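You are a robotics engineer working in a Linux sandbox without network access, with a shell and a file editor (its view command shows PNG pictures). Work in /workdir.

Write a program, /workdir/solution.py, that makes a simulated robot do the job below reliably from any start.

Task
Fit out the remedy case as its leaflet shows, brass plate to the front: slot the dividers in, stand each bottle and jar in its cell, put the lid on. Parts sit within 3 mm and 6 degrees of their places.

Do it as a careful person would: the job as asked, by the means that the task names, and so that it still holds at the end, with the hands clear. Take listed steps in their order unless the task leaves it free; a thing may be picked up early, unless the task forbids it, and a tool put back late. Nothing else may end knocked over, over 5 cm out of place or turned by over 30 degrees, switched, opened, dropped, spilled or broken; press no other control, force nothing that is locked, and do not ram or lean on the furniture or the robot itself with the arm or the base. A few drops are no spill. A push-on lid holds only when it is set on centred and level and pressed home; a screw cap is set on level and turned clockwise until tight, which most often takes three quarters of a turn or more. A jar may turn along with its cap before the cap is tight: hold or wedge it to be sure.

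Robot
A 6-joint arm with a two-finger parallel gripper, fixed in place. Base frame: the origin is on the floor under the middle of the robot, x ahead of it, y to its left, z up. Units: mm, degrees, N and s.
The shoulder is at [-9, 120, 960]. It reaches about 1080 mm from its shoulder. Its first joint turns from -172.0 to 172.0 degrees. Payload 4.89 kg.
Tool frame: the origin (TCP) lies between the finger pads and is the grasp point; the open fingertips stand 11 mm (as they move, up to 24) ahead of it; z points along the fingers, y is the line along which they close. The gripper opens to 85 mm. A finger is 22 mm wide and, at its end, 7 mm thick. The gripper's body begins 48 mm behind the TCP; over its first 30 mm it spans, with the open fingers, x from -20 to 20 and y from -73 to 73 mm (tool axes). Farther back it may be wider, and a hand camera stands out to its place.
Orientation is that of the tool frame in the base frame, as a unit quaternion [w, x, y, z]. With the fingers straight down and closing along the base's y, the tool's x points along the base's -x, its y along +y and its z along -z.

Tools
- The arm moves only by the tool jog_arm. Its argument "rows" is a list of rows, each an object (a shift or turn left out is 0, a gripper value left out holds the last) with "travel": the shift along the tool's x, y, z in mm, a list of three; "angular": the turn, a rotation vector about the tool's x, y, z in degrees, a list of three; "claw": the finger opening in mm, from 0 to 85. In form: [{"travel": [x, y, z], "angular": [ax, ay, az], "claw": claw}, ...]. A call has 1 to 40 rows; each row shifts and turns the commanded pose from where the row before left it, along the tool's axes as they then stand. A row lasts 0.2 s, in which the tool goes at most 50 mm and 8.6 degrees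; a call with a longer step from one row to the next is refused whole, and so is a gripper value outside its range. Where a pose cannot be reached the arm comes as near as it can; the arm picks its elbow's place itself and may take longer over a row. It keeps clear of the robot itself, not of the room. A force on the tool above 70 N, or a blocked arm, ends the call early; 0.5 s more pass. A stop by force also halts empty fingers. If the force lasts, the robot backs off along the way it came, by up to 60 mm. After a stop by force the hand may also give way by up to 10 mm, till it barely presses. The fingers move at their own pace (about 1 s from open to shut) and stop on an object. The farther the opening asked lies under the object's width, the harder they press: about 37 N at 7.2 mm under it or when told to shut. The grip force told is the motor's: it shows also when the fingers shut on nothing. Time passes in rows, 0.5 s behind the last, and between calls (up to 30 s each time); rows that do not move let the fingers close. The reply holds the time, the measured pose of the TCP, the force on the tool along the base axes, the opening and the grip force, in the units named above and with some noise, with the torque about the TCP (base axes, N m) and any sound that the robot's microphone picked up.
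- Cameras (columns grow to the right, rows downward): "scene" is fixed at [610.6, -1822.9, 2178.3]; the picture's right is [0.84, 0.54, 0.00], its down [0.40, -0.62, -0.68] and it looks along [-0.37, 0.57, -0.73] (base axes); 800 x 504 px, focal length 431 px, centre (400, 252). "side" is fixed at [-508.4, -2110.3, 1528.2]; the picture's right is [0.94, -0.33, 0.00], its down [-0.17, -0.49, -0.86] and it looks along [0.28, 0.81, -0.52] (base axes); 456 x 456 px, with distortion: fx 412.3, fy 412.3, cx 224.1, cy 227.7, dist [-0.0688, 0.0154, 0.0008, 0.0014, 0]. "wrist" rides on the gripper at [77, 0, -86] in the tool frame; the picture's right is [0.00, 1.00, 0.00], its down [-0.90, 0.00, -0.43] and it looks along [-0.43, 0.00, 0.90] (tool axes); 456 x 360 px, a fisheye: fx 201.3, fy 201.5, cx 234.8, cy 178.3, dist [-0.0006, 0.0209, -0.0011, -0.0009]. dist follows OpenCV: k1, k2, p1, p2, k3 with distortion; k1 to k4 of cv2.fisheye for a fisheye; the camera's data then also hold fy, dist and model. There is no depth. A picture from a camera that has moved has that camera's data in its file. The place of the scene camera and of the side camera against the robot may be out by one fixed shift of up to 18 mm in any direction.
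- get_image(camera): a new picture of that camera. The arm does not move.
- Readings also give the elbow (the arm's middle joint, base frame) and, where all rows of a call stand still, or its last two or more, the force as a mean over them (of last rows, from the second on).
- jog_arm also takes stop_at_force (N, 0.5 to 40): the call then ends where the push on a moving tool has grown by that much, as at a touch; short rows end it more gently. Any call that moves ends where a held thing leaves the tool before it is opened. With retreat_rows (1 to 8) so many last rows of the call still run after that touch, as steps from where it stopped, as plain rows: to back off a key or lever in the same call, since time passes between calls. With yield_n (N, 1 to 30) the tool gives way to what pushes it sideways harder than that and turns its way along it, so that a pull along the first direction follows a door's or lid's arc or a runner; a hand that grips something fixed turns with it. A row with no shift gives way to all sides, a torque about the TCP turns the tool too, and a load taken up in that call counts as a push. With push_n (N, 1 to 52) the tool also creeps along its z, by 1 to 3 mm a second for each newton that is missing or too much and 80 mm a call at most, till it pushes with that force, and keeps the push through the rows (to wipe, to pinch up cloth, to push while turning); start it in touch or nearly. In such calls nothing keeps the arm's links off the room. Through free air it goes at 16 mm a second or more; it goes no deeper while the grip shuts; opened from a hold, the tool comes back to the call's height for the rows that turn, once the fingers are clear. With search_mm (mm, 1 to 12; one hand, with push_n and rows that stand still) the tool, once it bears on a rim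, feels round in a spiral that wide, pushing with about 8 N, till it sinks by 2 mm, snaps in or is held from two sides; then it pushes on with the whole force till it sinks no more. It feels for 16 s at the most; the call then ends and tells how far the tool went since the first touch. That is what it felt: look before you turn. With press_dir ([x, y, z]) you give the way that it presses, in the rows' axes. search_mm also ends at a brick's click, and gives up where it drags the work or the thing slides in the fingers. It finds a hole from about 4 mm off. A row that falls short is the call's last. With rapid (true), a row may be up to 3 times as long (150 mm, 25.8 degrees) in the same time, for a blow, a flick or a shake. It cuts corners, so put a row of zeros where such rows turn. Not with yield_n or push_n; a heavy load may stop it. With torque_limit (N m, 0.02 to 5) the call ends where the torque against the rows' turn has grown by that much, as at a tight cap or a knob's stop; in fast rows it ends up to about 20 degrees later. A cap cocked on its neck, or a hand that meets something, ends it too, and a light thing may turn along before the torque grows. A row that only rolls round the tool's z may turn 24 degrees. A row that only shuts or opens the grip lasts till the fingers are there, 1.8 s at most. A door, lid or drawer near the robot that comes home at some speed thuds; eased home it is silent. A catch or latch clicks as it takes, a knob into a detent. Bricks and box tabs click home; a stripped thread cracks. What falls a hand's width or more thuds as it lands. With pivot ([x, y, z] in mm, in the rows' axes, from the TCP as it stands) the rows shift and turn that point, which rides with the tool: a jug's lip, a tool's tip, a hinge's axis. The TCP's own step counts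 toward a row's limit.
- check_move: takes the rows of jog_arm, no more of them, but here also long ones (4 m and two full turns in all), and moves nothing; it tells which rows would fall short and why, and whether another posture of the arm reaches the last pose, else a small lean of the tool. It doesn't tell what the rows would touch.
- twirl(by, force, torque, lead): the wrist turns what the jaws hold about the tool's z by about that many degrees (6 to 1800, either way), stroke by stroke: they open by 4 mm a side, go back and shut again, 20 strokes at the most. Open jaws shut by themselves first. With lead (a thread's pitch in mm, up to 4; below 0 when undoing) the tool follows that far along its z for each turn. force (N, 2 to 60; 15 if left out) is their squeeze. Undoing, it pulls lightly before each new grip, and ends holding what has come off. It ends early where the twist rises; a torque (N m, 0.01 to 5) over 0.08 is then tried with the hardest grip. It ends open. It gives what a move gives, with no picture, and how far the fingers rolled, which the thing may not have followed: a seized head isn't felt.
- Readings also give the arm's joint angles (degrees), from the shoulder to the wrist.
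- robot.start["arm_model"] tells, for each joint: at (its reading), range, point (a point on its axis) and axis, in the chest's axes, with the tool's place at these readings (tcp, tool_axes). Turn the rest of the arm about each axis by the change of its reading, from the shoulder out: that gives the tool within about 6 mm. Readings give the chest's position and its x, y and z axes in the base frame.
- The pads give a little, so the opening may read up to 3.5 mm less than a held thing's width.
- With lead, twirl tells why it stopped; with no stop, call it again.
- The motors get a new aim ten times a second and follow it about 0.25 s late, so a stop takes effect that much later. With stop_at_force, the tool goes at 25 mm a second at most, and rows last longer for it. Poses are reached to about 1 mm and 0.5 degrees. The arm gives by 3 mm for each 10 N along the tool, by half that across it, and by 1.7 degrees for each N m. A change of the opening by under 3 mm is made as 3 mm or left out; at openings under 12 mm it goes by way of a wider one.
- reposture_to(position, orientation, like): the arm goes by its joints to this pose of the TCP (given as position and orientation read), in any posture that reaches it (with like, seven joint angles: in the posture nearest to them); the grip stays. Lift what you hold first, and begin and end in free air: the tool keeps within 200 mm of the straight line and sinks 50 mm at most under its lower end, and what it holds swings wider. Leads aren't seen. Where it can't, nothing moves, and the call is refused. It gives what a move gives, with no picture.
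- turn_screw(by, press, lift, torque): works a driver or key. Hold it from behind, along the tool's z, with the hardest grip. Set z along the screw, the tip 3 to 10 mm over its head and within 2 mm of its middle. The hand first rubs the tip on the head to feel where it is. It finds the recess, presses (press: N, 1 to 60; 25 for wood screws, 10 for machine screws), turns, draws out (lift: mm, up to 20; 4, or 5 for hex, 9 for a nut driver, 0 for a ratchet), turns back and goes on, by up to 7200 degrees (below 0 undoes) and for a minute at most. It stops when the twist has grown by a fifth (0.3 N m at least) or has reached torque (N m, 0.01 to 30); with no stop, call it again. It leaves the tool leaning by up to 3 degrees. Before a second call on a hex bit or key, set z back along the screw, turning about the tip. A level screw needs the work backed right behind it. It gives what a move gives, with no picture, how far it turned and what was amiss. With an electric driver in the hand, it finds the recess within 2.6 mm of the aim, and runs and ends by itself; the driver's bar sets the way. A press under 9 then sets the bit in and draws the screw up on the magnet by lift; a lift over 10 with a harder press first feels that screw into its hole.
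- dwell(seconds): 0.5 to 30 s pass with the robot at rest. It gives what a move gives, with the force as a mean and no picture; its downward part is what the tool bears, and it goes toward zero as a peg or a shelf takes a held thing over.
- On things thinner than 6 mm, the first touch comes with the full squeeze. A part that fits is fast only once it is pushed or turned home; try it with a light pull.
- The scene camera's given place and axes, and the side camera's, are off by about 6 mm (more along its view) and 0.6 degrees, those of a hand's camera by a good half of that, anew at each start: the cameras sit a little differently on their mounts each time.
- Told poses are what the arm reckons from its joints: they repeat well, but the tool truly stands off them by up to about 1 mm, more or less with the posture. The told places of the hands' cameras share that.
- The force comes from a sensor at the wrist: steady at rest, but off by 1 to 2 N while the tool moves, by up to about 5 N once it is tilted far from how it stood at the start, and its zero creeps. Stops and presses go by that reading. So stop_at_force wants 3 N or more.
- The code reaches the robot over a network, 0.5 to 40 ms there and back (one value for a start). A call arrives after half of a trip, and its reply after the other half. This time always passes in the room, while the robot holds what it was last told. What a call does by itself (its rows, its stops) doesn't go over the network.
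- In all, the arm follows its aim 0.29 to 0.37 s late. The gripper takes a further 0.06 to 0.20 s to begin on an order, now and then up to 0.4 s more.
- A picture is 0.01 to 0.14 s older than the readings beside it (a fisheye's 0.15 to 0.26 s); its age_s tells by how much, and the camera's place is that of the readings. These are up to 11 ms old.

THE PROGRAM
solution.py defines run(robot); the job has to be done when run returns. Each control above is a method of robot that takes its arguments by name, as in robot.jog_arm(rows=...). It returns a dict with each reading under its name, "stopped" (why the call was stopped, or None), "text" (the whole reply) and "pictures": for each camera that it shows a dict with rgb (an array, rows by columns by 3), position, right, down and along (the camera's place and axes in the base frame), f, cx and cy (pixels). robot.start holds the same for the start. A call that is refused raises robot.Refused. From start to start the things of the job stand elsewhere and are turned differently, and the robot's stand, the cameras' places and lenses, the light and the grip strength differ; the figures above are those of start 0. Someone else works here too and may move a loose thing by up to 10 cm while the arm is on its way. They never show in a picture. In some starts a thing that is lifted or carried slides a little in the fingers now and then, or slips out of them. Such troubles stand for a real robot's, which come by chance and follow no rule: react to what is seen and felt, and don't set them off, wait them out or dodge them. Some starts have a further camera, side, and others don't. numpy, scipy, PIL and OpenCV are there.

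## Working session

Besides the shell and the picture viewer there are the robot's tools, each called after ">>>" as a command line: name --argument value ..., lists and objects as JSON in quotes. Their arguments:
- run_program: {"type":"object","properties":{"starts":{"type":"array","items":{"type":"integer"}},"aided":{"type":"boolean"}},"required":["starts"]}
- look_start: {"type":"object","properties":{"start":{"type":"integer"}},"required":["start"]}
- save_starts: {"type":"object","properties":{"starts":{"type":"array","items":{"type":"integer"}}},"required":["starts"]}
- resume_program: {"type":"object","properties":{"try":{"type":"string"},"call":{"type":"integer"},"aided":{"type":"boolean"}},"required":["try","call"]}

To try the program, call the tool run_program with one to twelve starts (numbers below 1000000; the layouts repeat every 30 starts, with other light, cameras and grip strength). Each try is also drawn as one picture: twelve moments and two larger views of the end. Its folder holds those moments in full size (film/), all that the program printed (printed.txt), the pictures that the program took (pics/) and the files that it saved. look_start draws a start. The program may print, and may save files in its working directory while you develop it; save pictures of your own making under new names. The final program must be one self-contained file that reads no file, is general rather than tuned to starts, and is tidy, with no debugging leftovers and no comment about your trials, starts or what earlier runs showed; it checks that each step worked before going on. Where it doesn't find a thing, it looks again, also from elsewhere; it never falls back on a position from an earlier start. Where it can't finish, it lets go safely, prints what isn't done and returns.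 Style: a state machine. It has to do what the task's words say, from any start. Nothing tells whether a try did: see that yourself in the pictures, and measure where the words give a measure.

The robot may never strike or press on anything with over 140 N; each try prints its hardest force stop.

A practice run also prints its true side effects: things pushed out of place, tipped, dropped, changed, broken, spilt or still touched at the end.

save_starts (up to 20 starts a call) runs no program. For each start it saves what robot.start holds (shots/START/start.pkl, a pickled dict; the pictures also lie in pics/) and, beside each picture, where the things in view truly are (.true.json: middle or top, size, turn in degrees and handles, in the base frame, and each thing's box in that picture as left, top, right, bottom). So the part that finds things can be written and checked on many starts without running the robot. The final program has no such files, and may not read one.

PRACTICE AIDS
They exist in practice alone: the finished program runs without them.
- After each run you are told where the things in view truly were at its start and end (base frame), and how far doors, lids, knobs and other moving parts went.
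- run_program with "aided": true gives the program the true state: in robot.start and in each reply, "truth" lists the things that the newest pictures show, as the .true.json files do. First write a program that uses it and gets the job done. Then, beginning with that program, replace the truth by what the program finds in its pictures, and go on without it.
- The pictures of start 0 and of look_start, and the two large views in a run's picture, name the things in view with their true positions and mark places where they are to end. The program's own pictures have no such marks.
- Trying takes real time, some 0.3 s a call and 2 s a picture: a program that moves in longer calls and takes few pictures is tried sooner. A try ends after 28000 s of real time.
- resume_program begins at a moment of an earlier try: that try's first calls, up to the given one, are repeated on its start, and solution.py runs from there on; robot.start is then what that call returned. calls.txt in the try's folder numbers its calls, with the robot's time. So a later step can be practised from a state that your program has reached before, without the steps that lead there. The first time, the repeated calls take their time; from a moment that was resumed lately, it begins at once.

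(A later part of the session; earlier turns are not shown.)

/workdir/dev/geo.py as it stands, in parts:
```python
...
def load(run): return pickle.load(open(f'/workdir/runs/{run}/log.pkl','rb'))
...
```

```bash
cd /workdir; cat dev/ex6.py; cat dev/show.py; cat dev/mk.sh
```

```text
def things(t): return t['things'] if isinstance(t,dict) else t
class Lost(Exception): pass
def run(robot):
    a=Arm(robot)
    try: job(a,robot)
    finally: a.save()
def job(a,robot):
    a.go(np.r_[a.p[:2],1120],claw=85)
    a.view('overview',np.array([620,100,1232.]),T())
    th=things(a.truth)
    ld=[t for t in th if t['name']=='long divider'][0]
    yaw=ld['yaw']+90; O=np.r_[ld['centre'][:2],752.]-Rz(yaw)@[126,250,0]
    def W(x,y,z): return O+Rz(yaw)@np.array([x,y,z])
    cams=[a.view('cal',W(*p),T(yaw+r[0],*r[1:])) for p,r in [((0,0,300),(0,0,0)),((0,0,215),(0,-20,0)),((0,0,190),(0,15,0)),((0,0,210),(90,0,0)),((0,0,230),(0,0,20)),((0,0,210),(-90,0,0))]]
    x=np.r_[O[:2],yaw,762,np.zeros(6)]
    x=bundle(cams[:1],x,fixcam=True,verbose=False); x=bundle(cams,x); a.fix=x[4:]; O=np.r_[x[:2],752]; yaw=x[2]
    a.note=(O,yaw)
    a.view('survey',W(-60,220,330),T(yaw)); a.view('survey',W(-60,-220,330),T(yaw))
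    def recase():
        nonlocal O,yaw,x
        c=a.view('case',W(-10,0,230),T(yaw))
        try:
            x2=bundle([c],x,fixcam=True,fixz=True,verbose=False)
            if np.abs(x2-x).max()>0.7: print('case moved',x2[:3]-x[:3])
            x=x2; O=np.r_[x[:2],752]; yaw=x[2]
        except Exception as e: pass
        a.note=(O,yaw)
    def near(name,p):
        c=[t for t in things(a.truth) if name in t['name']]
        if not c: return None
        return min(c,key=lambda t:np.linalg.norm(np.array(t['centre'])-p))
    def rel(name,p):
        t=near(name,p)
        return None if t is None else f"{(Rz(-yaw)@(np.array(t['centre'])-p)).round(1)} yaw {t['yaw']+90-yaw:.0f} tilt {t['tilt']}"
    def go(*p,**k):
        d=a.go(*p,**k)
        if d['stopped']: raise Lost()
    def transfer(name,p0,height,goal,grips,depth,opening,shut,entry):
        for attempt in range(3):
            c=p0+[0,0,0.]; c[2]=752+height+150; c=c+Rz(yaw)@[-30,0,0]
            for tilt in (0,15,30,45):
                R=T(yaw,tilt); cc=c-Rz(yaw)@[tilt,0,0]
                if a.reach((cc-R@MOUNT+Rz(yaw)@[10,0,0],R)): break
            a.go(np.r_[a.ap[:2],max(a.ap[2],890)]); a.view('look '+name,cc,R,claw=opening)
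            t=near(name,p0)
            if t is None: print(name,'NOT SEEN'); return
            p=np.array(t['centre'],float)
            if np.linalg.norm(p-p0)>4:
                print('MOVED',name,Rz(-yaw)@(p-p0),t['yaw'],t['tilt']); p0=p
                if t['tilt']>8: print('FALLEN',t); a.view('fallen',np.r_[p[:2],752+230],T(yaw)); return
                continue
            py=t['yaw']+90 if name in('short','long','lid') else yaw
            for gy,tilt,off in grips:
                G=T(gy,tilt); tip=np.array([0,off,height/2-depth])
                g=tip-24*G[:,2]+11*G[:,0]*np.sign(G[2,0])*(tilt!=0)
                P=p+Rz(py)@g; R=Rz(py)@G
                if a.reach((P+UP*100-Rz(py)@[40,0,0],R),(P+UP*25+Rz(py)@[5,0,0],R),(P+Rz(py)@[5,0,0],R)): break
            else: print('OUT OF REACH'); return
            if tilt: print('tilt',tilt,off)
            try:
                go(P+UP*(depth+12),R,via=[(P+UP*100-Rz(py)@[40,0,0],R)] if name in('short','long') else (),settle=2); a.pic('over '+name)
                t2=near(name,p)
                if t2 is None or np.linalg.norm(np.array(t2['centre'])-p)>3: print('MOVED LATE',name,rel(name,p)); p0=np.array(t2['centre']); continue
                a.exact(P,R); d=a.claw(shut); op=d['opening']
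                if op<shut+1.5: print('EMPTY',name,op); a.pic('empty'); print(rel(name,p)); raise Lost()
                go(P+UP*25,step=8); up=100+height/2+752-p[2]
                go(P+UP*up-Rz(py)@[40 if name in ('short','long') else 0,0,0],settle=1); a.pic('lifted '+name)
                s1=rel(name,a.p-Rz(py)@g)
                q=W(*goal)+Rz(yaw)@g; R=Rz(yaw)@G
                go(np.r_[q[:2],a.ap[2]],R,step=30)
                a.exact(q+UP*entry,R); go(a.ap,settle=1); a.pic('hand '+name)
                if a.d['opening']<shut+1.5: raise Lost()
                t2=near(name,q); e=np.array(t2['centre'])-(a.p-Rz(yaw)@g)
                s2=rel(name,a.p-Rz(yaw)@g)
                if np.linalg.norm(e)>2.5 or t2['tilt']>1: print('SLID',name,s1,'|',s2,a.d['opening'],op); q=q-e; a.exact(q+UP*entry,R); a.go(a.ap,settle=1); a.pic('hand2 '+name)
                d=a.go(q+UP*(-2 if not tilt else 4),R,step=2.5,stop_at_force=5)
                msg=f"{name} in {(Rz(-yaw)@(a.p-q)).round(1)} F {a.F} op {op}"
                if a.p[2]-q[2]>(3 if not tilt else 6): print('BLOCKED',d['moment'],d['stopped']); a.pic('blocked')
                a.claw(op+8); a.go(a.p+UP*55); recase(); print(msg,'->',rel(name,W(*goal)))
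                return
            except Lost:
                print('LOST',name,'lift',a.p[2]-P[2],'away',np.linalg.norm((a.p-P)[:2])); a.go(a.ap,settle=3); a.pic('lost'); print('   ',rel(name,p))
                t=near(name,p); p0=np.array(t['centre']) if t else p
                a.claw(opening)
    for i,Y in enumerate((-60,-20,20,60)):
        transfer('short',W(36,190+40*i,23),40,(0,Y,30),[(0,0,0),(0,10,0),(0,20,0)],13,20,0,54)
    transfer('long',W(126,250,23),40,(0,0,30),[(-90,0,0),(-90,-20,0),(-90,-35,0),(-90,-45,0),(-90,-35,-40),(-90,-45,-40),(-90,-55,-40)],16,20,0,54)
    names=['hawthorn','valerian','arnica','thyme','yarrow','violet','marigold','sage','rose','linden']
    for i,n in enumerate(names):
        t=[t for t in th if n in t['name']][0]; top=78 if i<5 else 80
        transfer(n,np.array(t['centre']),top,(20 if i<5 else -20,80-40*(i%5),10+top/2),[(0,0,0)],16,50,10,54)
    t=[t for t in th if 'lid' in t['name']][0]
    transfer('lid',np.array(t['centre']),87,(0,0,48+43.5),[(-90,0,0)],16,40,0,50)
import sys,pickle,cv2,numpy as np
run=sys.argv[1]; sc=float(sys.argv[2]); cols=int(sys.argv[3]); idx=[int(x) for x in sys.argv[4:]]
L=pickle.load(open(f'/workdir/runs/{run}/log.pkl','rb'))
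if not idx: idx=range(len(L))
ims=[]
for i in idx:
    im=cv2.resize(L[i]['pic']['rgb'][...,::-1],None,fx=sc,fy=sc,interpolation=cv2.INTER_CUBIC)
    cv2.putText(im,f"{i} {L[i]['tag']}",(5,20),0,0.6,(0,255,255),2); ims.append(im)
while len(ims)%cols: ims.append(ims[0]*0)
cv2.imwrite('/workdir/v/a.png',np.vstack([np.hstack(ims[i:i+cols]) for i in range(0,len(ims),cols)]))
#!/bin/bash
cd /workdir/dev; cat "$@" | grep -v -E '^from (geo|dotsfit|tomo) import' > ../solution.py
```

```bash
cd /workdir; grep -H -E "MOVED|case moved|FALLEN|OUT OF|EMPTY|NOT SEEN" runs/010_*/printed.txt | cut -c1-220; echo; cat runs/010_start13/printed.txt | cut -c1-200
```

```text
runs/010_start11/printed.txt:EMPTY long 0.0
runs/010_start11/printed.txt:MOVED long [-4.12 -0.13  1.  ] -78.0 60
runs/010_start11/printed.txt:FALLEN {'name': 'long divider', 'centre': [681.0, 510.0, 763.0], 'size': [201.0, 3.0, 40.0], 'yaw': -78.0, 'tilt': 60, 'foot_top_z': [751.0, 775.0]}
runs/010_start13/printed.txt:OUT OF REACH
runs/010_start6/printed.txt:case moved [ 0.8  -0.04 -0.07]
runs/010_start6/printed.txt:case moved [-0.74  0.15  0.01]

48 [826.27 144.96   4.46 763.47   1.99   2.56  -0.78  -0.6    0.33   0.22] 0.17794706828941145
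sd [0.03 0.03 0.03 0.13 0.15 0.17 0.11 0.05 0.04 0.03]
short in [-0.1  0.3 -0.8] F [0.1 0.5 1.6] op 3.2 -> [ 0.2 -1.   0. ] yaw 1 tilt 0
BLOCKED [-0.02, -0.11, 0.02] stopped in row 6: the force on the tool changed by as much as was asked; the commanded pose now lies on the row's line, as far along as the tool got
short in [ 0.2  0.7 46.5] F [1.1 0.2 0.5] op 3.6 -> [-7.4 -0.2 22. ] yaw -0 tilt 44
short in [0.4 0.5 0.2] F [-1.3 -0.1  3.8] op 3.6 -> [ 0.4 -1.1  0. ] yaw -0 tilt 0
BLOCKED [-0.01, -0.04, -0.01] stopped in row 7: the force on the tool changed by as much as was asked; the commanded pose now lies on the row's line, as far along as the tool got
short in [ 0.3  0.2 44.4] F [-0.2  0.1 -0.5] op 3.6 -> [ 0.6 -1.   0. ] yaw -0 tilt 0
OUT OF REACH
hawthorn in [0.8 0.1 0.7] F [-0.8  0.4  3. ] op 20.8 -> [ 1.2 -0.3  0. ] yaw -0 tilt 0
valerian in [ 0.1 -0.6 -0.4] F [-0.3  0.2  1.6] op 20.8 -> [-0.8 -1.3  0. ] yaw -0 tilt 0
arnica in [0.1 0.2 0.2] F [-0.6  0.1  1.9] op 21.2 -> [1.3 0.7 0. ] yaw -0 tilt 0
thyme in [ 0.4  0.2 -0.2] F [-0.5  0.4  3.1] op 21.2 -> [-0.6 -0.4  0. ] yaw 1 tilt 0
SLID yarrow [ 0.7 -0.9  0.2] yaw -0 tilt 2 | [ 0.4 -0.1  0.3] yaw -0 tilt 2 21.2 21.2
yarrow in [0.  0.2 0.6] F [-0.6  0.4  2. ] op 21.2 -> [-0.5  0.5  0. ] yaw -1 tilt 0
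violet in [ 0.2 -0.   0.1] F [0.1 0.6 2.5] op 22.4 -> [-0.  -0.2  0. ] yaw 1 tilt 0
marigold in [-0.9 -0.2  0.3] F [-1.3  0.5  4.2] op 22.4 -> [ 0.1 -0.3  0. ] yaw 156 tilt 0
BLOCKED [-0.06, -0.08, 0.03] stopped in row 19: the force on the tool changed by as much as was asked; the commanded pose now lies on the row's line, as far along as the tool got
sage in [-0.6  0.3 14.2] F [-0.3  0.5  0.3] op 22.4 -> [-0.8 -0.4  0. ] yaw -0 tilt 0
STOP stopped in row 2: the force on the tool passed its limit at 98 N (the  [812.2 101.8 928.4] [-2.9  0.4  7.4] 387.5
STOP stopped in row 2: the force on the tool passed its limit at 78 N (the  [812.3 102.  928.5] [-3.  -0.7  6.9] 388.7
STOP stopped in row 2: the force on the tool passed its limit at 78 N (the  [812.9 102.1 928.3] [-3.1 -0.6  7.6] 389.8
STOP stopped in row 2: the force on the tool passed its limit at 77 N (the  [812.7 102.2 928.4] [-2.8 -0.6  5.4] 391.0
SLID rose [-0.2 -0.5  1.1] yaw 214 tilt 1 | [-1.2  1.1  1.6] yaw 213 tilt 4 22.4 22.4
STOP stopped in row 2: the force on the tool passed its limit at 109 N (the [814.9 101.  928.2] [-3.7 -0.7  8.1] 393.8
STOP stopped in row 2: the force on the tool passed its limit at 82 N (the  [814.8 101.2 928.4] [-2.8 -0.6  6. ] 395.0
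STOP stopped in row 2: the force on the tool passed its limit at 81 N (the  [815.1 100.3 928.1] [-3.3 -1.   6.7] 396.2
STOP stopped in row 2: the force on the tool passed its limit at 81 N (the  [815.3 100.6 928.2] [-2.4 -0.6  5.9] 397.3
BLOCKED [-0.02, -0.02, 0.0] stopped in row 3: the force on the tool changed by as much as was asked; the commanded pose now lies on the row's line, as far along as the tool got
rose in [ 5.3 -2.5 79.9] F [-0.2  0.2  1.5] op 22.4 -> [ -1.4 -22.5  18. ] yaw 246 tilt 68
STOP stopped in row 1: the force on the tool passed its limit at 77 N (the  [815.1  63.1 919.8] [-0.9 -0.6  5.8] 419.5
STOP stopped in row 1: the force on the tool passed its limit at 94 N (the  [816.1  62.4 919.4] [-1.2  0.5  7.1] 421.2
SLID linden [-0.1  0.  -0.3] yaw -0 tilt 2 | [0.  0.1 1.9] yaw -0 tilt 2 22.4 22.4
STOP stopped in row 1: the force on the tool passed its limit at 82 N (the  [814.5  62.7 919.6] [-0.8 -0.6  6.1] 424.2
STOP stopped in row 1: the force on the tool passed its limit at 85 N (the  [815.6  62.4 919.3] [-0.8 -0.7  6.7] 425.8
STOP stopped in row 1: the force on the tool passed its limit at 104 N (the [815.   62.7 919.4] [-1.7 -1.7  9.1] 427.5
BLOCKED [0.09, -0.01, 0.0] stopped in row 3: the force on the tool changed by as much as was asked; the commanded pose now lies on the row's line, as far along as the tool got
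linden in [ 3.2 -1.8 71.5] F [-0.2  0.   1.6] op 22.4 -> [ 26.1 -86.8 -34. ] yaw 223 tilt 90
BLOCKED [-0.01, 0.02, 0.01] stopped in row 18: the force on the tool changed by as much as was asked; the commanded pose now lies on the row's line, as far along as the tool got
lid in [-0.8  0.5  9.8] F [-0.3  0.1 -2. ] op 12.0 -> [-2.6  2.3  6.5] yaw -1 tilt 3
```

```bash
cd /workdir; for s in 1 7 11 6 5; do echo "== $s"; cat runs/010_start$s/printed.txt | cut -c1-170; done; ls runs/010_start1 runs/010_start1/film
```

```text
== 1
52 [693.69  39.07  -3.53 763.33  -2.56   3.08  -3.89   0.18   0.26  -0.22] 0.0998315584282754
sd [0.03 0.03 0.03 0.13 0.15 0.18 0.1  0.05 0.04 0.03]
short in [-0.   0.2  0.3] F [-0.9  0.   4.2] op 3.2 -> [-0.9  0.7  0. ] yaw -0 tilt 0
STOP stopped in row 4: the held thing left the tool; the commanded pose is  [704.  269.8 902.3] [ 0.  -0.2 -0.3] 75.6
LOST short lift 96.29999999999995 away 39.10038362983156
    [-1.  -0.1  5. ] yaw -0 tilt 8
SLID short [0.3 0.4 0.5] yaw -0 tilt 8 | [-0.1 -0.2  1.1] yaw -0 tilt 8 3.2 3.2
BLOCKED [-0.01, -0.09, 0.0] stopped in row 9: the force on the tool changed by as much as was asked; the commanded pose now lies on the row's line, as far along as the to
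short in [ 0.3 -0.1 37.6] F [-0.1 -0.1 -0.5] op 3.2 -> [ 1.3 -0.2 37. ] yaw -0 tilt 8
STOP stopped in row 4: the held thing left the tool; the commanded pose is  [744.6 306.9 831.2] [ 0.2 -0.1 -0.1] 118.0
LOST short lift 25.200000000000045 away 0.9848857801795805
    [-1.1  0.9  0. ] yaw -0 tilt 0
BLOCKED [0.02, 0.07, -0.01] stopped in row 6: the force on the tool changed by as much as was asked; the commanded pose now lies on the row's line, as far along as the to
short in [-0.1  0.5 44.4] F [ 0.3 -0.2  0. ] op 3.2 -> [-0.2  0.   0. ] yaw -0 tilt 0
short in [0.  0.2 0.1] F [ 0.6 -0.2  1.5] op 3.2 -> [-0.7  0.2  0. ] yaw -0 tilt 0
BLOCKED [0.08, 0.03, -0.01] stopped in row 10: the force on the tool changed by as much as was asked; the commanded pose now lies on the row's line, as far along as the t
long in [-0.3  1.2 37.4] F [ 0.4  0.2 -0.4] op 3.2 -> [-0.9  0.1 12. ] yaw -0 tilt 2
hawthorn in [ 0.1 -0.2 -0.1] F [ 0.4 -0.5  1. ] op 20.8 -> [ 0.1 -0.4  0. ] yaw -0 tilt 0
valerian in [ 0.2 -0.9  0.3] F [-0.1 -0.5  2.6] op 20.8 -> [ 0.6 -0.5  0. ] yaw -0 tilt 0
arnica in [0.4 0.2 0.5] F [0.3 0.  0.2] op 20.8 -> [ 0.1 -0.7  0. ] yaw 257 tilt 0
thyme in [ 0.2  0.1 -0.8] F [-0.2 -0.1 -0.5] op 20.8 -> [0.8 0.3 0. ] yaw -0 tilt 0
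yarrow in [-0.2  0.1 -0.1] F [0.1 0.  1.7] op 20.8 -> [0.3 0.4 0. ] yaw 86 tilt 0
violet in [0.1 0.1 0. ] F [0.4 0.1 2.1] op 22.4 -> [-0.4 -0.1  0. ] yaw -0 tilt 0
marigold in [ 0.2 -0.   0.1] F [-0.1  0.1  1.4] op 22.4 -> [-0.8 -0.4  0. ] yaw -0 tilt 0
sage in [0.1 0.1 0.6] F [-0.5  0.2  2.1] op 22.4 -> [-0.1 -0.5  0. ] yaw 1 tilt 0
rose in [ 0.2  0.6 -1.2] F [-0.4 -0.1  0.2] op 22.4 -> [0.5 0.5 0. ] yaw 8 tilt 0
linden in [ 0.3  0.3 -0.4] F [-0.2  0.2  1.2] op 22.4 -> [0.2 0.4 0. ] yaw -0 tilt 0
lid in [ 0.5 -0.4  0.4] F [-0.6  0.4 -0.4] op 12.0 -> [-0.1 -0.1  0.5] yaw -0 tilt 0
== 7
49 [713.37 148.05   8.33 761.6   -1.12   2.05   5.94  -0.28   0.15   0.17] 0.1008743887930426
sd [0.03 0.03 0.03 0.13 0.14 0.16 0.1  0.04 0.04 0.03]
short in [ 0.   0.1 -0.5] F [-0.9 -0.4  1.5] op 3.2 -> [-0.1  0.2  0. ] yaw -0 tilt 0
short in [0.2 0.  0.6] F [-1.8  0.1  3.9] op 3.2 -> [-0.   0.8  0. ] yaw -0 tilt 0
short in [ 0.5 -0.  -0.4] F [ 0.1 -0.2  2.3] op 3.2 -> [ 0.6 -0.   0. ] yaw -0 tilt 0
BLOCKED [0.11, -0.12, -0.01] stopped in row 6: the force on the tool changed by as much as was asked; the commanded pose now lies on the row's line, as far along as the t
short in [ 0.7  0.6 44.9] F [-0.9 -0.8 -0.5] op 3.2 -> [0.4 0.6 0. ] yaw -0 tilt 0
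BLOCKED [-0.04, -0.02, 0.02] stopped in row 10: the force on the tool changed by as much as was asked; the commanded pose now lies on the row's line, as far along as the 
long in [-0.   0.3 35.4] F [-0.1  0.5  0.5] op 3.2 -> [-0.2  1.1 31. ] yaw -0 tilt 8
hawthorn in [ 0.  -0.   0.5] F [-1.6 -0.7  3.6] op 20.9 -> [-0.7 -0.9  0. ] yaw 1 tilt 0
valerian in [ 0.8  0.  -0.2] F [-0.4  0.4 -0.1] op 20.9 -> [0.6 0.2 0. ] yaw -0 tilt 0
arnica in [ 0.2 -0.1  0.5] F [-0.4 -0.1  0.3] op 20.9 -> [-0.2 -0.1  0. ] yaw 1 tilt 0
thyme in [-0.4  0.3 -0.6] F [-1.1  0.4  0. ] op 20.9 -> [-1.  -0.4  0. ] yaw -0 tilt 0
yarrow in [-0.2  0.7  0. ] F [-0.4  0.6  3.3] op 20.9 -> [-0.5  1.2  0. ] yaw -0 tilt 0
violet in [-0.4 -0.4  0.1] F [-0.5 -0.2  1. ] op 22.9 -> [-0.1 -0.5  0. ] yaw -0 tilt 0
marigold in [ 0.5 -0.1  0.1] F [-0.9 -0.8  3.8] op 22.3 -> [0.2 0.1 0. ] yaw 140 tilt 0
sage in [ 0.  -0.1 -0.2] F [-0.6 -0.4  2.7] op 22.9 -> [-1.7  0.2  0. ] yaw -0 tilt 0
rose in [ 0.4 -0.2 -0.4] F [-0.8 -0.7  2.3] op 22.9 -> [ 0.3 -0.5  0. ] yaw -0 tilt 0
linden in [ 0.3 -0.3 -0.3] F [-0.1  0.3  3.1] op 22.3 -> [0.6 0.  0. ] yaw -66 tilt 0
lid in [0.2 0.4 1. ] F [-0.8  0.   0.8] op 11.9 -> [ 0.5 -0.1  0.5] yaw -0 tilt 0
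== 11
56 [644.62 246.76  12.16 762.51   1.5   -3.17  -0.43   0.09  -0.1   -0.13] 0.09504977952578737
sd [0.03 0.03 0.03 0.12 0.14 0.16 0.1  0.04 0.03 0.03]
short in [ 0.4 -0.3  0.3] F [ 0.4 -0.3  0. ] op 3.2 -> [-0.2  0.1  0. ] yaw -0 tilt 0
short in [ 0.   0.4 -0.2] F [-1.4 -0.4  4.5] op 3.2 -> [ 0.3 -0.1  0. ] yaw -0 tilt 0
short in [0.5 0.3 0.3] F [-0.5  0.7  3. ] op 3.2 -> [-0.5 -0.1  0. ] yaw -0 tilt 0
STOP stopped in row 4: the held thing left the tool; the commanded pose is  [612.9 557.1 830.9] [-0.6 -0.3 -0.9] 132.6
LOST short lift 24.899999999999977 away 0.14142135623734164
    [ 1.  -0.2  0. ] yaw -0 tilt 0
BLOCKED [-0.01, -0.01, 0.01] stopped in row 7: the force on the tool changed by as much as was asked; the commanded pose now lies on the row's line, as far along as the t
short in [-0.3  0.4 43.2] F [-0.5  0.   0. ] op 3.2 -> [0.2 0.  0. ] yaw -0 tilt 0
STOP stopped in row 4: the held thing left the tool; the commanded pose is  [678.1 509.7 898.8] [-0.7  0.1 -1. ] 178.0
LOST long lift 95.79999999999995 away 39.77562067397564
    [-31.8  -0.3 -13. ] yaw -0 tilt 64
EMPTY long 0.0
[0. 0. 0.] yaw -0 tilt 64
LOST long lift -6.600000000000023 away 7.49533188057737
    [-1.   0.2  0. ] yaw -0 tilt 64
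MOVED long [-4.12 -0.13  1.  ] -78.0 60
FALLEN {'name': 'long divider', 'centre': [681.0, 510.0, 763.0], 'size': [201.0, 3.0, 40.0], 'yaw': -78.0, 'tilt': 60, 'foot_top_z': [751.0, 775.0]}
hawthorn in [-0.2  0.7  0.4] F [0.  0.2 2.3] op 20.8 -> [0.3 1.2 0. ] yaw -27 tilt 0
valerian in [ 0.4 -0.3  0.1] F [-0.4 -0.4  2.7] op 20.8 -> [0.2 0.1 0. ] yaw -0 tilt 0
arnica in [ 0.2  0.4 -0.1] F [-1.1  0.1  1.1] op 20.8 -> [-0.2  0.2  0. ] yaw -66 tilt 0
thyme in [-0.9 -0.8  0.8] F [ 0.5 -0.6  2.3] op 20.8 -> [-0.6 -0.7  0. ] yaw 5 tilt 0
STOP stopped in row 4: the held thing left the tool; the commanded pose is  [ 610.1 -108.8  862.3] [ 0.1 -0.1 -1.2] 335.1
LOST yarrow lift 24.299999999999955 away 0.22360679774999168
    [0. 0. 0.] yaw -0 tilt 0
yarrow in [0.4 0.1 0.2] F [-1.  -0.5  3.3] op 20.8 -> [0.1 0.4 0. ] yaw -0 tilt 0
violet in [-0.1  0.1  0.1] F [-1.  0.  2.] op 22.5 -> [-0.3 -0.9  0. ] yaw -64 tilt 0
marigold in [-0.5  0.1  0.1] F [-0.8  0.3  2.1] op 22.5 -> [-0.4  0.2  0. ] yaw 107 tilt 0
sage in [-0.3  0.  -0.3] F [-0.6  0.2  1.6] op 22.5 -> [-1.  -0.6  0. ] yaw 219 tilt 0
rose in [ 0.4 -0.1 -0.1] F [-0.4  0.2  3.1] op 22.8 -> [0.9 0.2 0. ] yaw 5 tilt 0
linden in [-0.4  0.6 -0.1] F [0.  0.1 1.9] op 22.5 -> [-0.5  0.6  0. ] yaw -0 tilt 0
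lid in [ 0.2 -0.3  0.7] F [-0.1 -1.3 -0.3] op 12.0 -> [ 0.6 -0.1  0.5] yaw -0 tilt 0
== 6
55 [786.42 -70.48 -10.08 762.27   1.63   1.76   1.64  -0.01   0.09   0.25] 0.11453088278349749
sd [0.03 0.03 0.03 0.12 0.14 0.15 0.1  0.04 0.03 0.03]
short in [ 0.2 -0.4 -0.1] F [-0.2 -0.2  1.5] op 3.3 -> [ 0.3 -0.3  0. ] yaw 0 tilt 0
short in [-0.5  0.2  0. ] F [0.3 0.  2.5] op 3.3 -> [-0.7 -0.9  0. ] yaw 0 tilt 0
case moved [ 0.8  -0.04 -0.07]
short in [-0.   0.1 -0.2] F [0.2 0.1 2.4] op 3.3 -> [-0.6 -0.2  0. ] yaw 0 tilt 0
BLOCKED [0.0, 0.01, 0.0] stopped in row 7: the force on the tool changed by as much as was asked; the commanded pose now lies on the row's line, as far along as the tool 
case moved [-0.74  0.15  0.01]
short in [-0.2 -0.1 44.3] F [ 0.1  0.  -0.3] op 3.3 -> [-0.1  0.4  0. ] yaw 0 tilt 0
long in [0.4 0.  0.3] F [0.  0.3 3.2] op 3.3 -> [0.6 0.8 0. ] yaw 0 tilt 0
hawthorn in [ 0.5 -0.7 -0.1] F [ 0.  -0.3  2. ] op 20.8 -> [ 0.5 -1.8  0. ] yaw 0 tilt 0
valerian in [-0.   0.4  0.3] F [0.2 0.  2.5] op 20.8 -> [-1.1  0.5  0. ] yaw -6 tilt 0
arnica in [-0.3 -0.2  0.1] F [-0.2  0.4  2.6] op 20.8 -> [ 0.1 -0.1  0. ] yaw 0 tilt 0
thyme in [-0.1 -0.   0. ] F [ 0.1 -0.5  2.8] op 20.8 -> [ 0.1 -0.7  0. ] yaw 0 tilt 0
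yarrow in [-0.5 -0.6  0. ] F [0.2 0.  2.6] op 20.8 -> [ 0.  -0.3  0. ] yaw 0 tilt 0
violet in [ 0.2 -0.5 -0.1] F [-0.2 -0.1  3.2] op 22.4 -> [-0.4 -0.8  0. ] yaw -78 tilt 0
marigold in [-0.   0.2 -0.4] F [-0.6 -0.2  0.9] op 22.4 -> [-0.4 -0.4  0. ] yaw -4 tilt 0
sage in [ 0.7 -0.2 -0.6] F [-0.1  0.  -0.3] op 22.4 -> [ 0.8 -1.   0. ] yaw 0 tilt 0
rose in [0.4 0.4 0.4] F [-0.6 -0.5  2.9] op 22.8 -> [-0.3  0.1  0. ] yaw 0 tilt 0
linden in [ 0.7 -0.4 -0.1] F [ 0.  -0.5  3.2] op 22.4 -> [-0.1 -0.5  0. ] yaw 253 tilt 0
STOP stopped in row 4: the held thing left the tool; the commanded pose is  [ 829.5 -336.7  872.5] [-0.2  0.  -0.2] 492.9
LOST lid lift 25.0 away 0.5830951894845359
    [-1.2  0.8  0. ] yaw 0 tilt 0
lid in [1.1 1.3 2.1] F [ 0.3  2.5 -0.9] op 11.6 -> [ 1.  -0.4  0.5] yaw 0 tilt 0
== 5
55 [739.78 -41.72  -6.42 762.07  -0.02  -2.55  -0.87   0.21  -0.03   0.09] 0.11226626305679283
sd [0.03 0.03 0.03 0.12 0.14 0.16 0.1  0.04 0.03 0.03]
SLID short [-0.6  0.1 -4.5] yaw 0 tilt 0 | [-1.1 -0.  -4.7] yaw 0 tilt 0 3.2 3.2
short in [ 0.1  0.2 -0.4] F [0.1 0.7 1. ] op 3.2 -> [0.9 0.7 0. ] yaw 1 tilt 0
short in [ 0.1 -0.6  0.3] F [0.1 0.4 0.6] op 3.2 -> [ 0.6 -0.3  0. ] yaw 0 tilt 0
BLOCKED [-0.16, 0.04, 0.01] stopped in row 10: the force on the tool changed by as much as was asked; the commanded pose now lies on the row's line, as far along as the t
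short in [ 0.7  0.2 34.3] F [ 0.7  1.  -0.2] op 3.2 -> [ 0.1 -0.2  0. ] yaw 0 tilt 0
short in [ 0.  -0.1  0.5] F [-0.8 -0.4  4.7] op 3.2 -> [0.6 0.1 0. ] yaw -1 tilt 0
long in [ 0.3  0.1 -1. ] F [0.2 0.5 0.5] op 3.5 -> [ 0.3 -0.4  0. ] yaw 0 tilt 0
hawthorn in [0.4 0.7 0.7] F [-0.7  0.9  3. ] op 20.8 -> [0.4 1.4 0. ] yaw -1 tilt 0
valerian in [-0.1 -0.  -0.2] F [-0.2  1.   3. ] op 20.8 -> [-0.   0.1  0. ] yaw 0 tilt 0
arnica in [ 0.4  0.1 -0.5] F [-0.6  0.8  1.9] op 20.8 -> [-0.6 -0.2  0. ] yaw -1 tilt 0
thyme in [ 0.1 -0.  -0.2] F [-0.9  0.7  2.3] op 20.8 -> [ 0.9 -0.3  0. ] yaw 240 tilt 0
yarrow in [-0.1 -0.1 -0.3] F [0.2 0.2 0.6] op 20.8 -> [-0.8  0.3  0. ] yaw 0 tilt 0
violet in [-0.9 -0.3 -0.5] F [-0.2  0.7  2.6] op 22.7 -> [0.2 0.9 0. ] yaw -1 tilt 0
marigold in [ 0.6 -0.3  0.7] F [-0.3 -0.2  3.3] op 22.7 -> [ 0.8 -0.3  0. ] yaw 143 tilt 0
sage in [ 0.4 -0.9 -0.7] F [0.2 0.1 1.6] op 22.7 -> [-0.8 -0.7  0. ] yaw -1 tilt 0
rose in [ 0.2 -0.7  0.5] F [-0.5  1.   4. ] op 22.7 -> [-0.4  0.1  0. ] yaw -1 tilt 0
linden in [ 0.3 -0.5  1.4] F [0.1 0.1 1.1] op 22.4 -> [ 0.  -0.1  0. ] yaw 166 tilt 0
lid in [-0.1 -0.5  0.4] F [ 0.5  0.9 -0.6] op 12.0 -> [ 0.3 -0.4  0.5] yaw 0 tilt 0
runs/010_start1:
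calls.txt
film
film.png
log.pkl
pics
printed.txt
solution.py

runs/010_start1/film:
00_0s.png
01_30s.png
02_55s.png
03_84s.png
04_108s.png
05_136s.png
06_171s.png
07_218s.png
08_272s.png
09_354s.png
10_441s.png
11_537s.png
```

View /workdir/start0/pics/000_wrist.png

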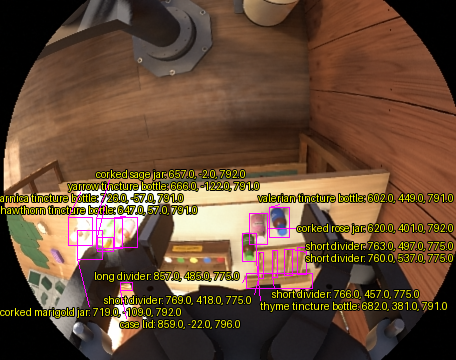

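```bash
cd /workdir/dev; python -c "
from geo import *
L=load('010_start1')
print([(i,e['tag']) for i,e in enumerate(L)])
"; python show.py 010_start1 1.0 3 0 1 2 3 4 5 6 7 8
```

```text
[(0, 'overview'), (1, 'cal'), (2, 'cal'), (3, 'cal'), (4, 'cal'), (5, 'cal'), (6, 'cal'), (7, 'survey'), (8, 'survey'), (9, 'look short'), (10, 'over short'), (11, 'lifted short'), (12, 'hand short'), (13, 'case'), (14, 'look short'), (15, 'over short'), (16, 'lost'), (17, 'look short'), (18, 'over short'), (19, 'lifted short'), (20, 'hand short'), (21, 'hand2 short'), (22, 'blocked'), (23, 'case'), (24, 'look short'), (25, 'over short'), (26, 'lost'), (27, 'look short'), (28, 'over short'), (29, 'lifted short'), (30, 'hand short'), (31, 'blocked'), (32, 'case'), (33, 'look short'), (34, 'over short'), (35, 'lifted short'), (36, 'hand short'), (37, 'case'), (38, 'look long'), (39, 'over long'), (40, 'lifted long'), (41, 'hand long'), (42, 'blocked'), (43, 'case'), (44, 'look hawthorn'), (45, 'over hawthorn'), (46, 'lifted hawthorn'), (47, 'hand hawthorn'), (48, 'case'), (49, 'look valerian'), (50, 'over valerian'), (51, 'lifted valerian'), (52, 'hand valerian'), (53, 'case'), (54, 'look arnica'), (55, 'over arnica'), (56, 'lifted arnica'), (57, 'hand arnica'), (58, 'case'), (59, 'look thyme'), (60, 'over thyme'), (61, 'lifted thyme'), (62, 'hand thyme'), (63, 'case'), (64, 'look yarrow'), (65, 'over yarrow'), (66, 'lifted yarrow'), (67, 'hand yarrow'), (68, 'case'), (69, 'look violet'), (70, 'over violet'), (71, 'lifted violet'), (72, 'hand violet'), (73, 'case'), (74, 'look marigold'), (75, 'over marigold'), (76, 'lifted marigold'), (77, 'hand marigold'), (78, 'case'), (79, 'look sage'), (80, 'over sage'), (81, 'lifted sage'), (82, 'hand sage'), (83, 'case'), (84, 'look rose'), (85, 'over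 rose'), (86, 'lifted rose'), (87, 'hand rose'), (88, 'case'), (89, 'look linden'), (90, 'over linden'), (91, 'lifted linden'), (92, 'hand linden'), (93, 'case'), (94, 'look lid'), (95, 'over lid'), (96, 'lifted lid'), (97, 'hand lid'), (98, 'case')]
```

View /workdir/v/a.png

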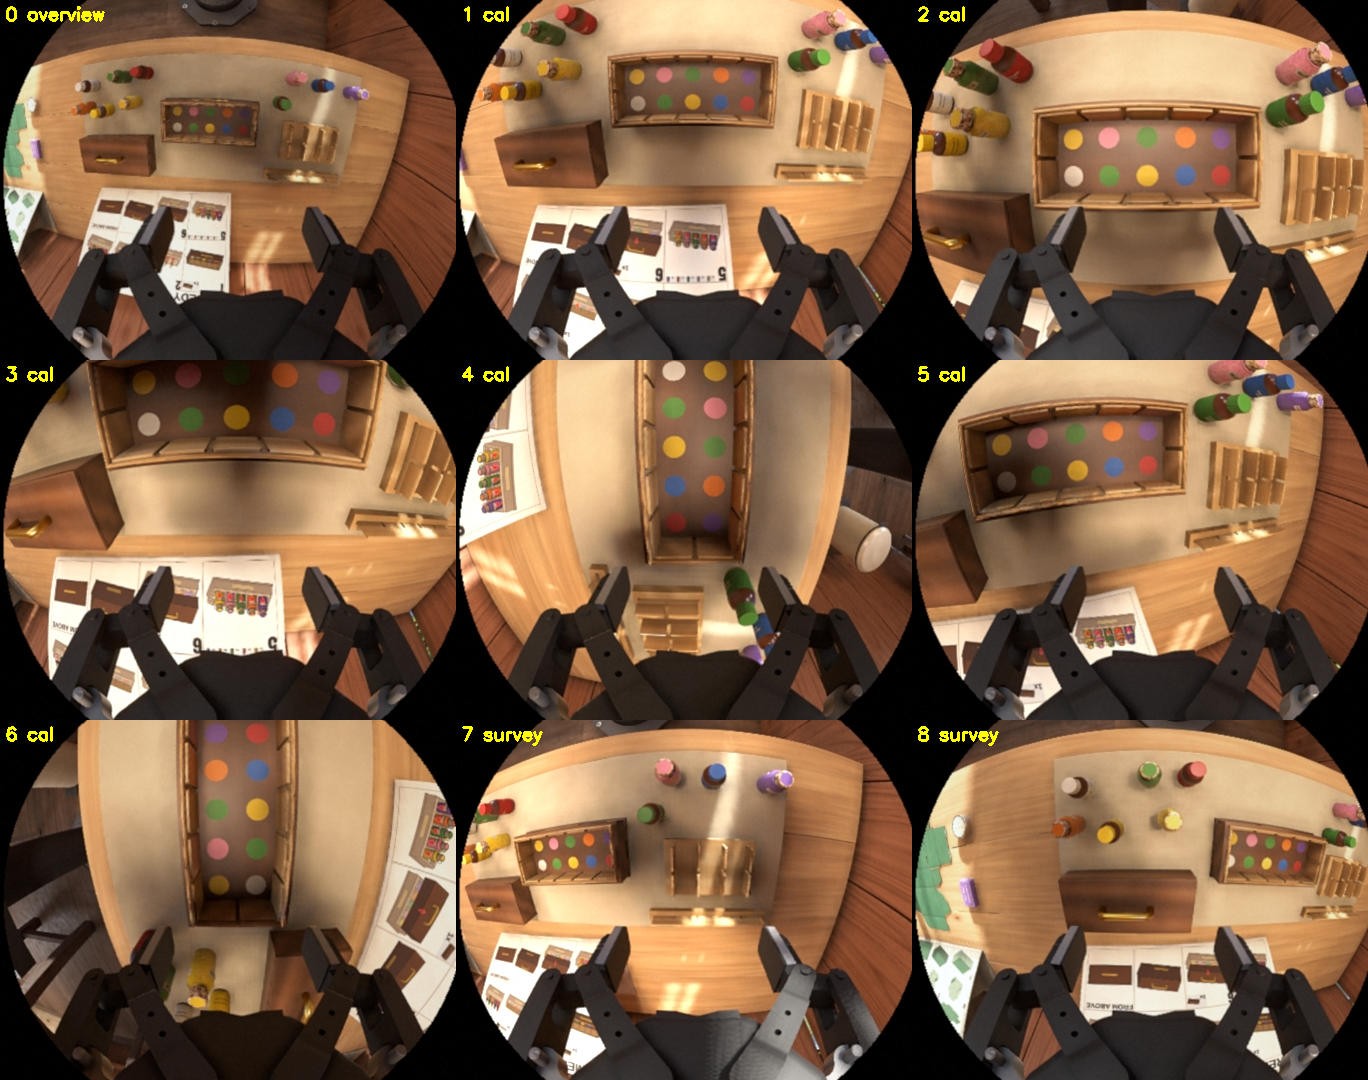

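```bash
cd /workdir/dev; python show.py 010_start1 1.0 4 9 10 11 12 38 39 40 41 44 45 46 47 94 95 96 97
```

```text
(no output)
```

View /workdir/v/a.png

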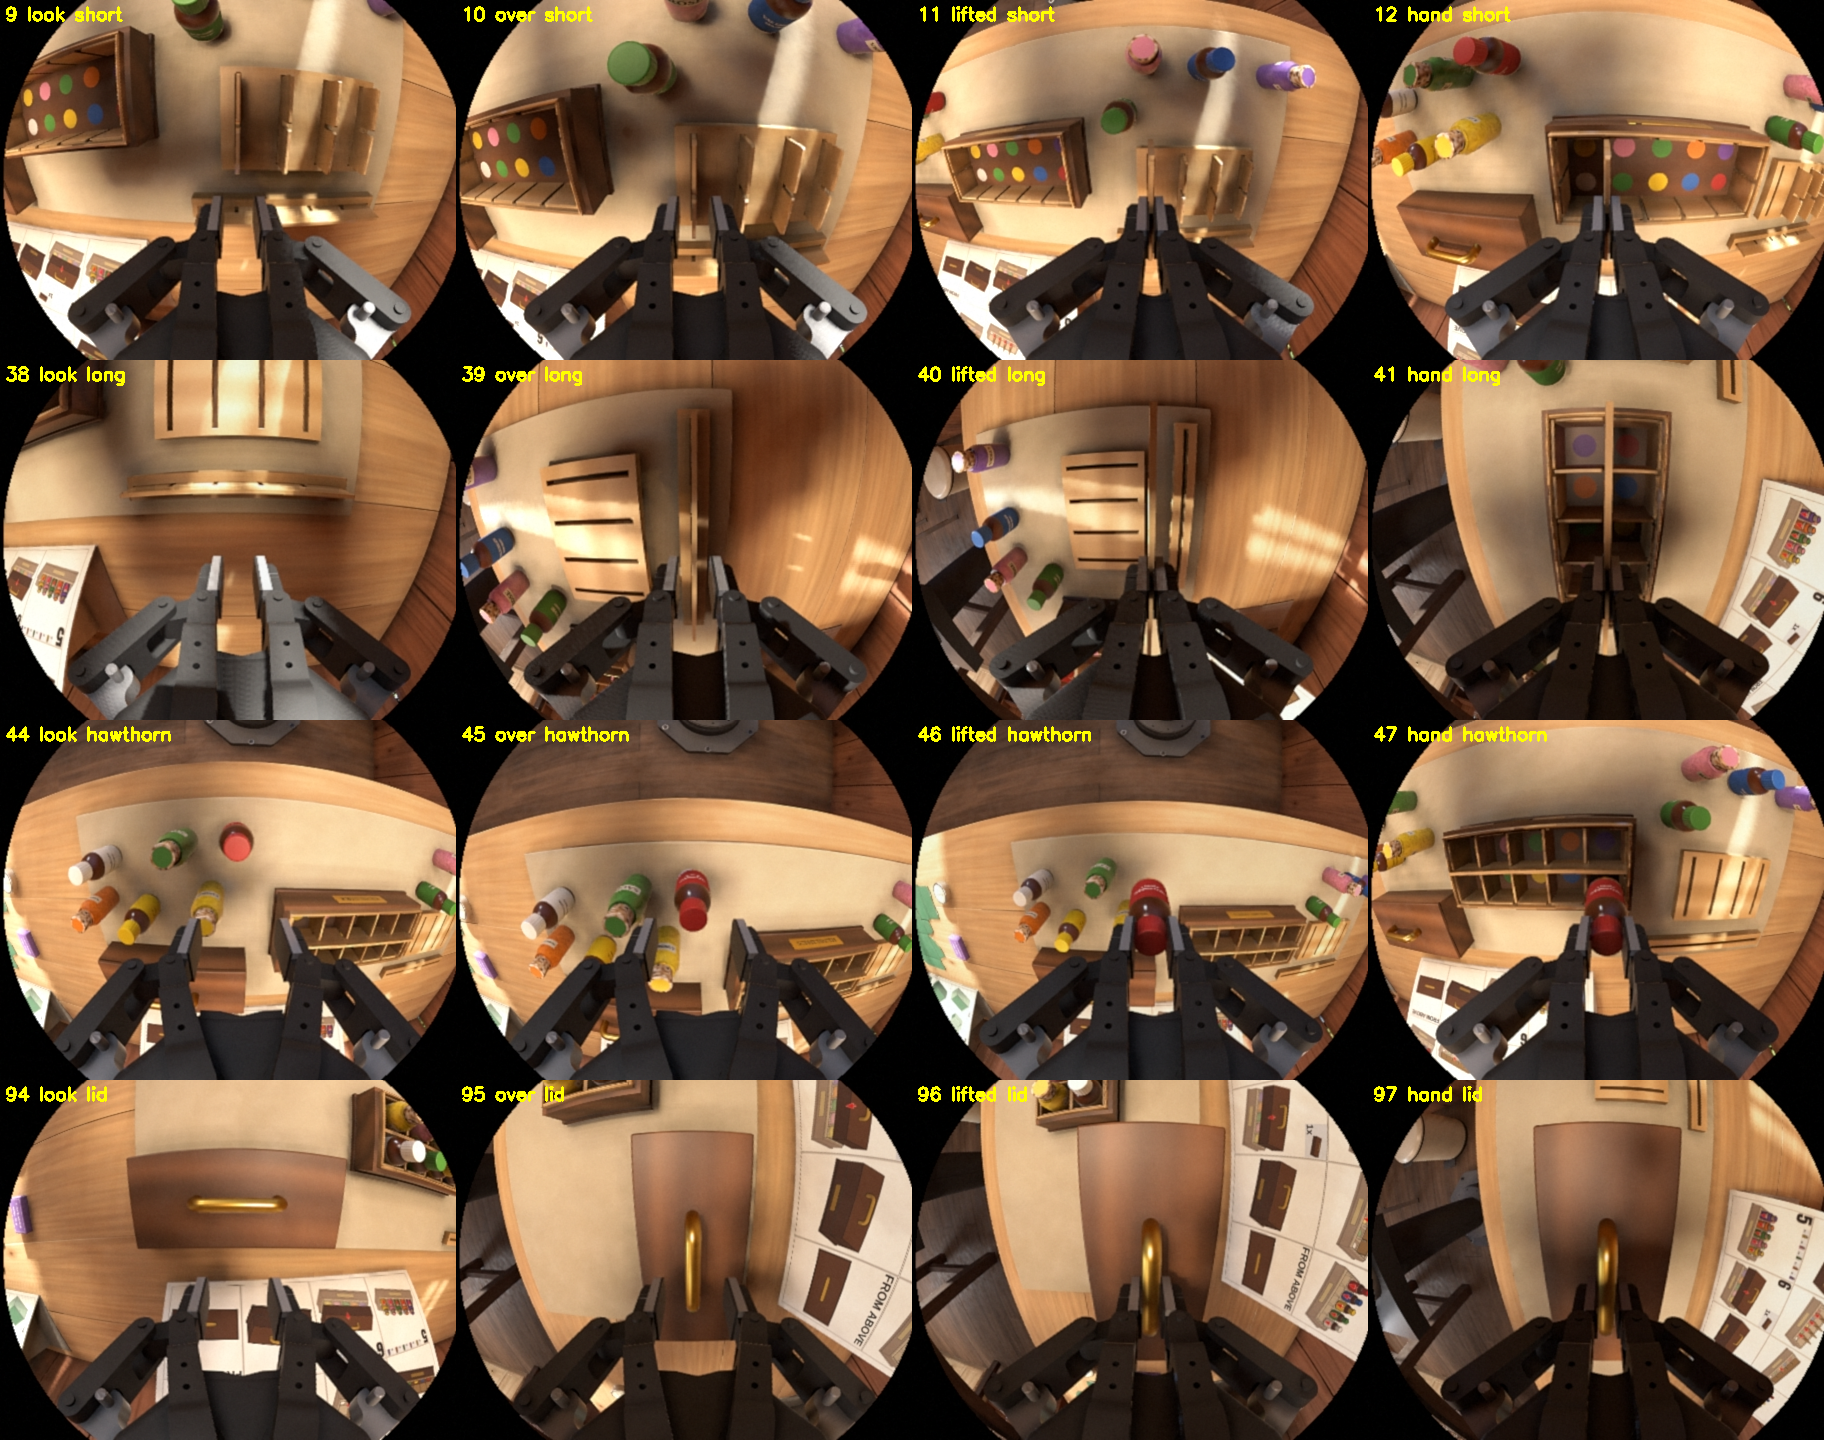

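```bash
cd /workdir/dev; cat > q1.py <<'E'
from geo import *
import glob,json
def things(t): return t['things'] if isinstance(t,dict) else t
for s in (0,1,3,4,5,6,7,8,9,10,11,13):
    L=load(f'010_start{s}')
    t0={}
    for f in glob.glob(f'../shots/{s}/pics/*.true.json'):
        for t in things(json.load(open(f))):
            if 'short' not in t['name']: t0[t['name']]=t
    out=[]
    for t in things(L[0]['truth']):
        if t['name'] in t0 and 'centre' in t:
            d=np.array(t['centre'])-t0[t['name']]['centre']
            if np.abs(d).max()>1.5: out.append((t['name'],d))
    print(s,'moved before overview',out)
    # yaw changes in hand
    for n in ['hawthorn','valerian','arnica','thyme','yarrow','violet','marigold','sage','rose','linden','lid']:
        ys=[(e['tag'].split()[0],t['yaw'],t['tilt']) for e in L if n in e['tag'] for t in things(e['truth']) if n in t['name']]
        if ys and (max(y[2] for y in ys)>1 or (n!='lid' and np.ptp([y[1] for y in ys])>2)): print('   ',n,ys)
print({t['name'] for t in things(L[0]['truth'])})
E
python q1.py
```

```text
0 moved before overview []
1 moved before overview []
    rose [('look', -94.0, 0), ('over', -94.0, 0), ('lifted', -94.0, 0), ('hand', -86.0, 0)]
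3 moved before overview []
4 moved before overview []
5 moved before overview []
6 moved before overview []
    valerian [('look', -100.0, 0), ('over', -100.0, 0), ('lifted', -100.0, 0), ('hand', -106.0, 0)]
7 moved before overview []
8 moved before overview []
9 moved before overview []
10 moved before overview []
11 moved before overview []
    thyme [('look', -78.0, 0), ('over', -78.0, 0), ('lifted', -78.0, 0), ('hand', -73.0, 0)]
    rose [('look', -78.0, 0), ('over', -78.0, 0), ('lifted', -78.0, 1), ('hand', -73.0, 0)]
13 moved before overview []
    yarrow [('look', -86.0, 0), ('over', -86.0, 0), ('lifted', -86.0, 2), ('hand', -86.0, 2), ('hand2', -86.0, 2)]
    rose [('look', 128.0, 0), ('over', 128.0, 0), ('lifted', 128.0, 1), ('hand', 127.0, 4), ('hand2', 126.0, 3)]
    linden [('look', -86.0, 0), ('over', -86.0, 0), ('lifted', -86.0, 2), ('hand', -86.0, 2), ('hand2', -86.0, 3)]
{'corked marigold jar', 'arnica tincture bottle', 'yarrow tincture bottle', 'long divider', 'corked violet jar', 'corked sage jar', 'corked linden jar', 'case lid', 'hawthorn tincture bottle', 'short divider', 'thyme tincture bottle', 'corked rose jar', 'valerian tincture bottle'}
```

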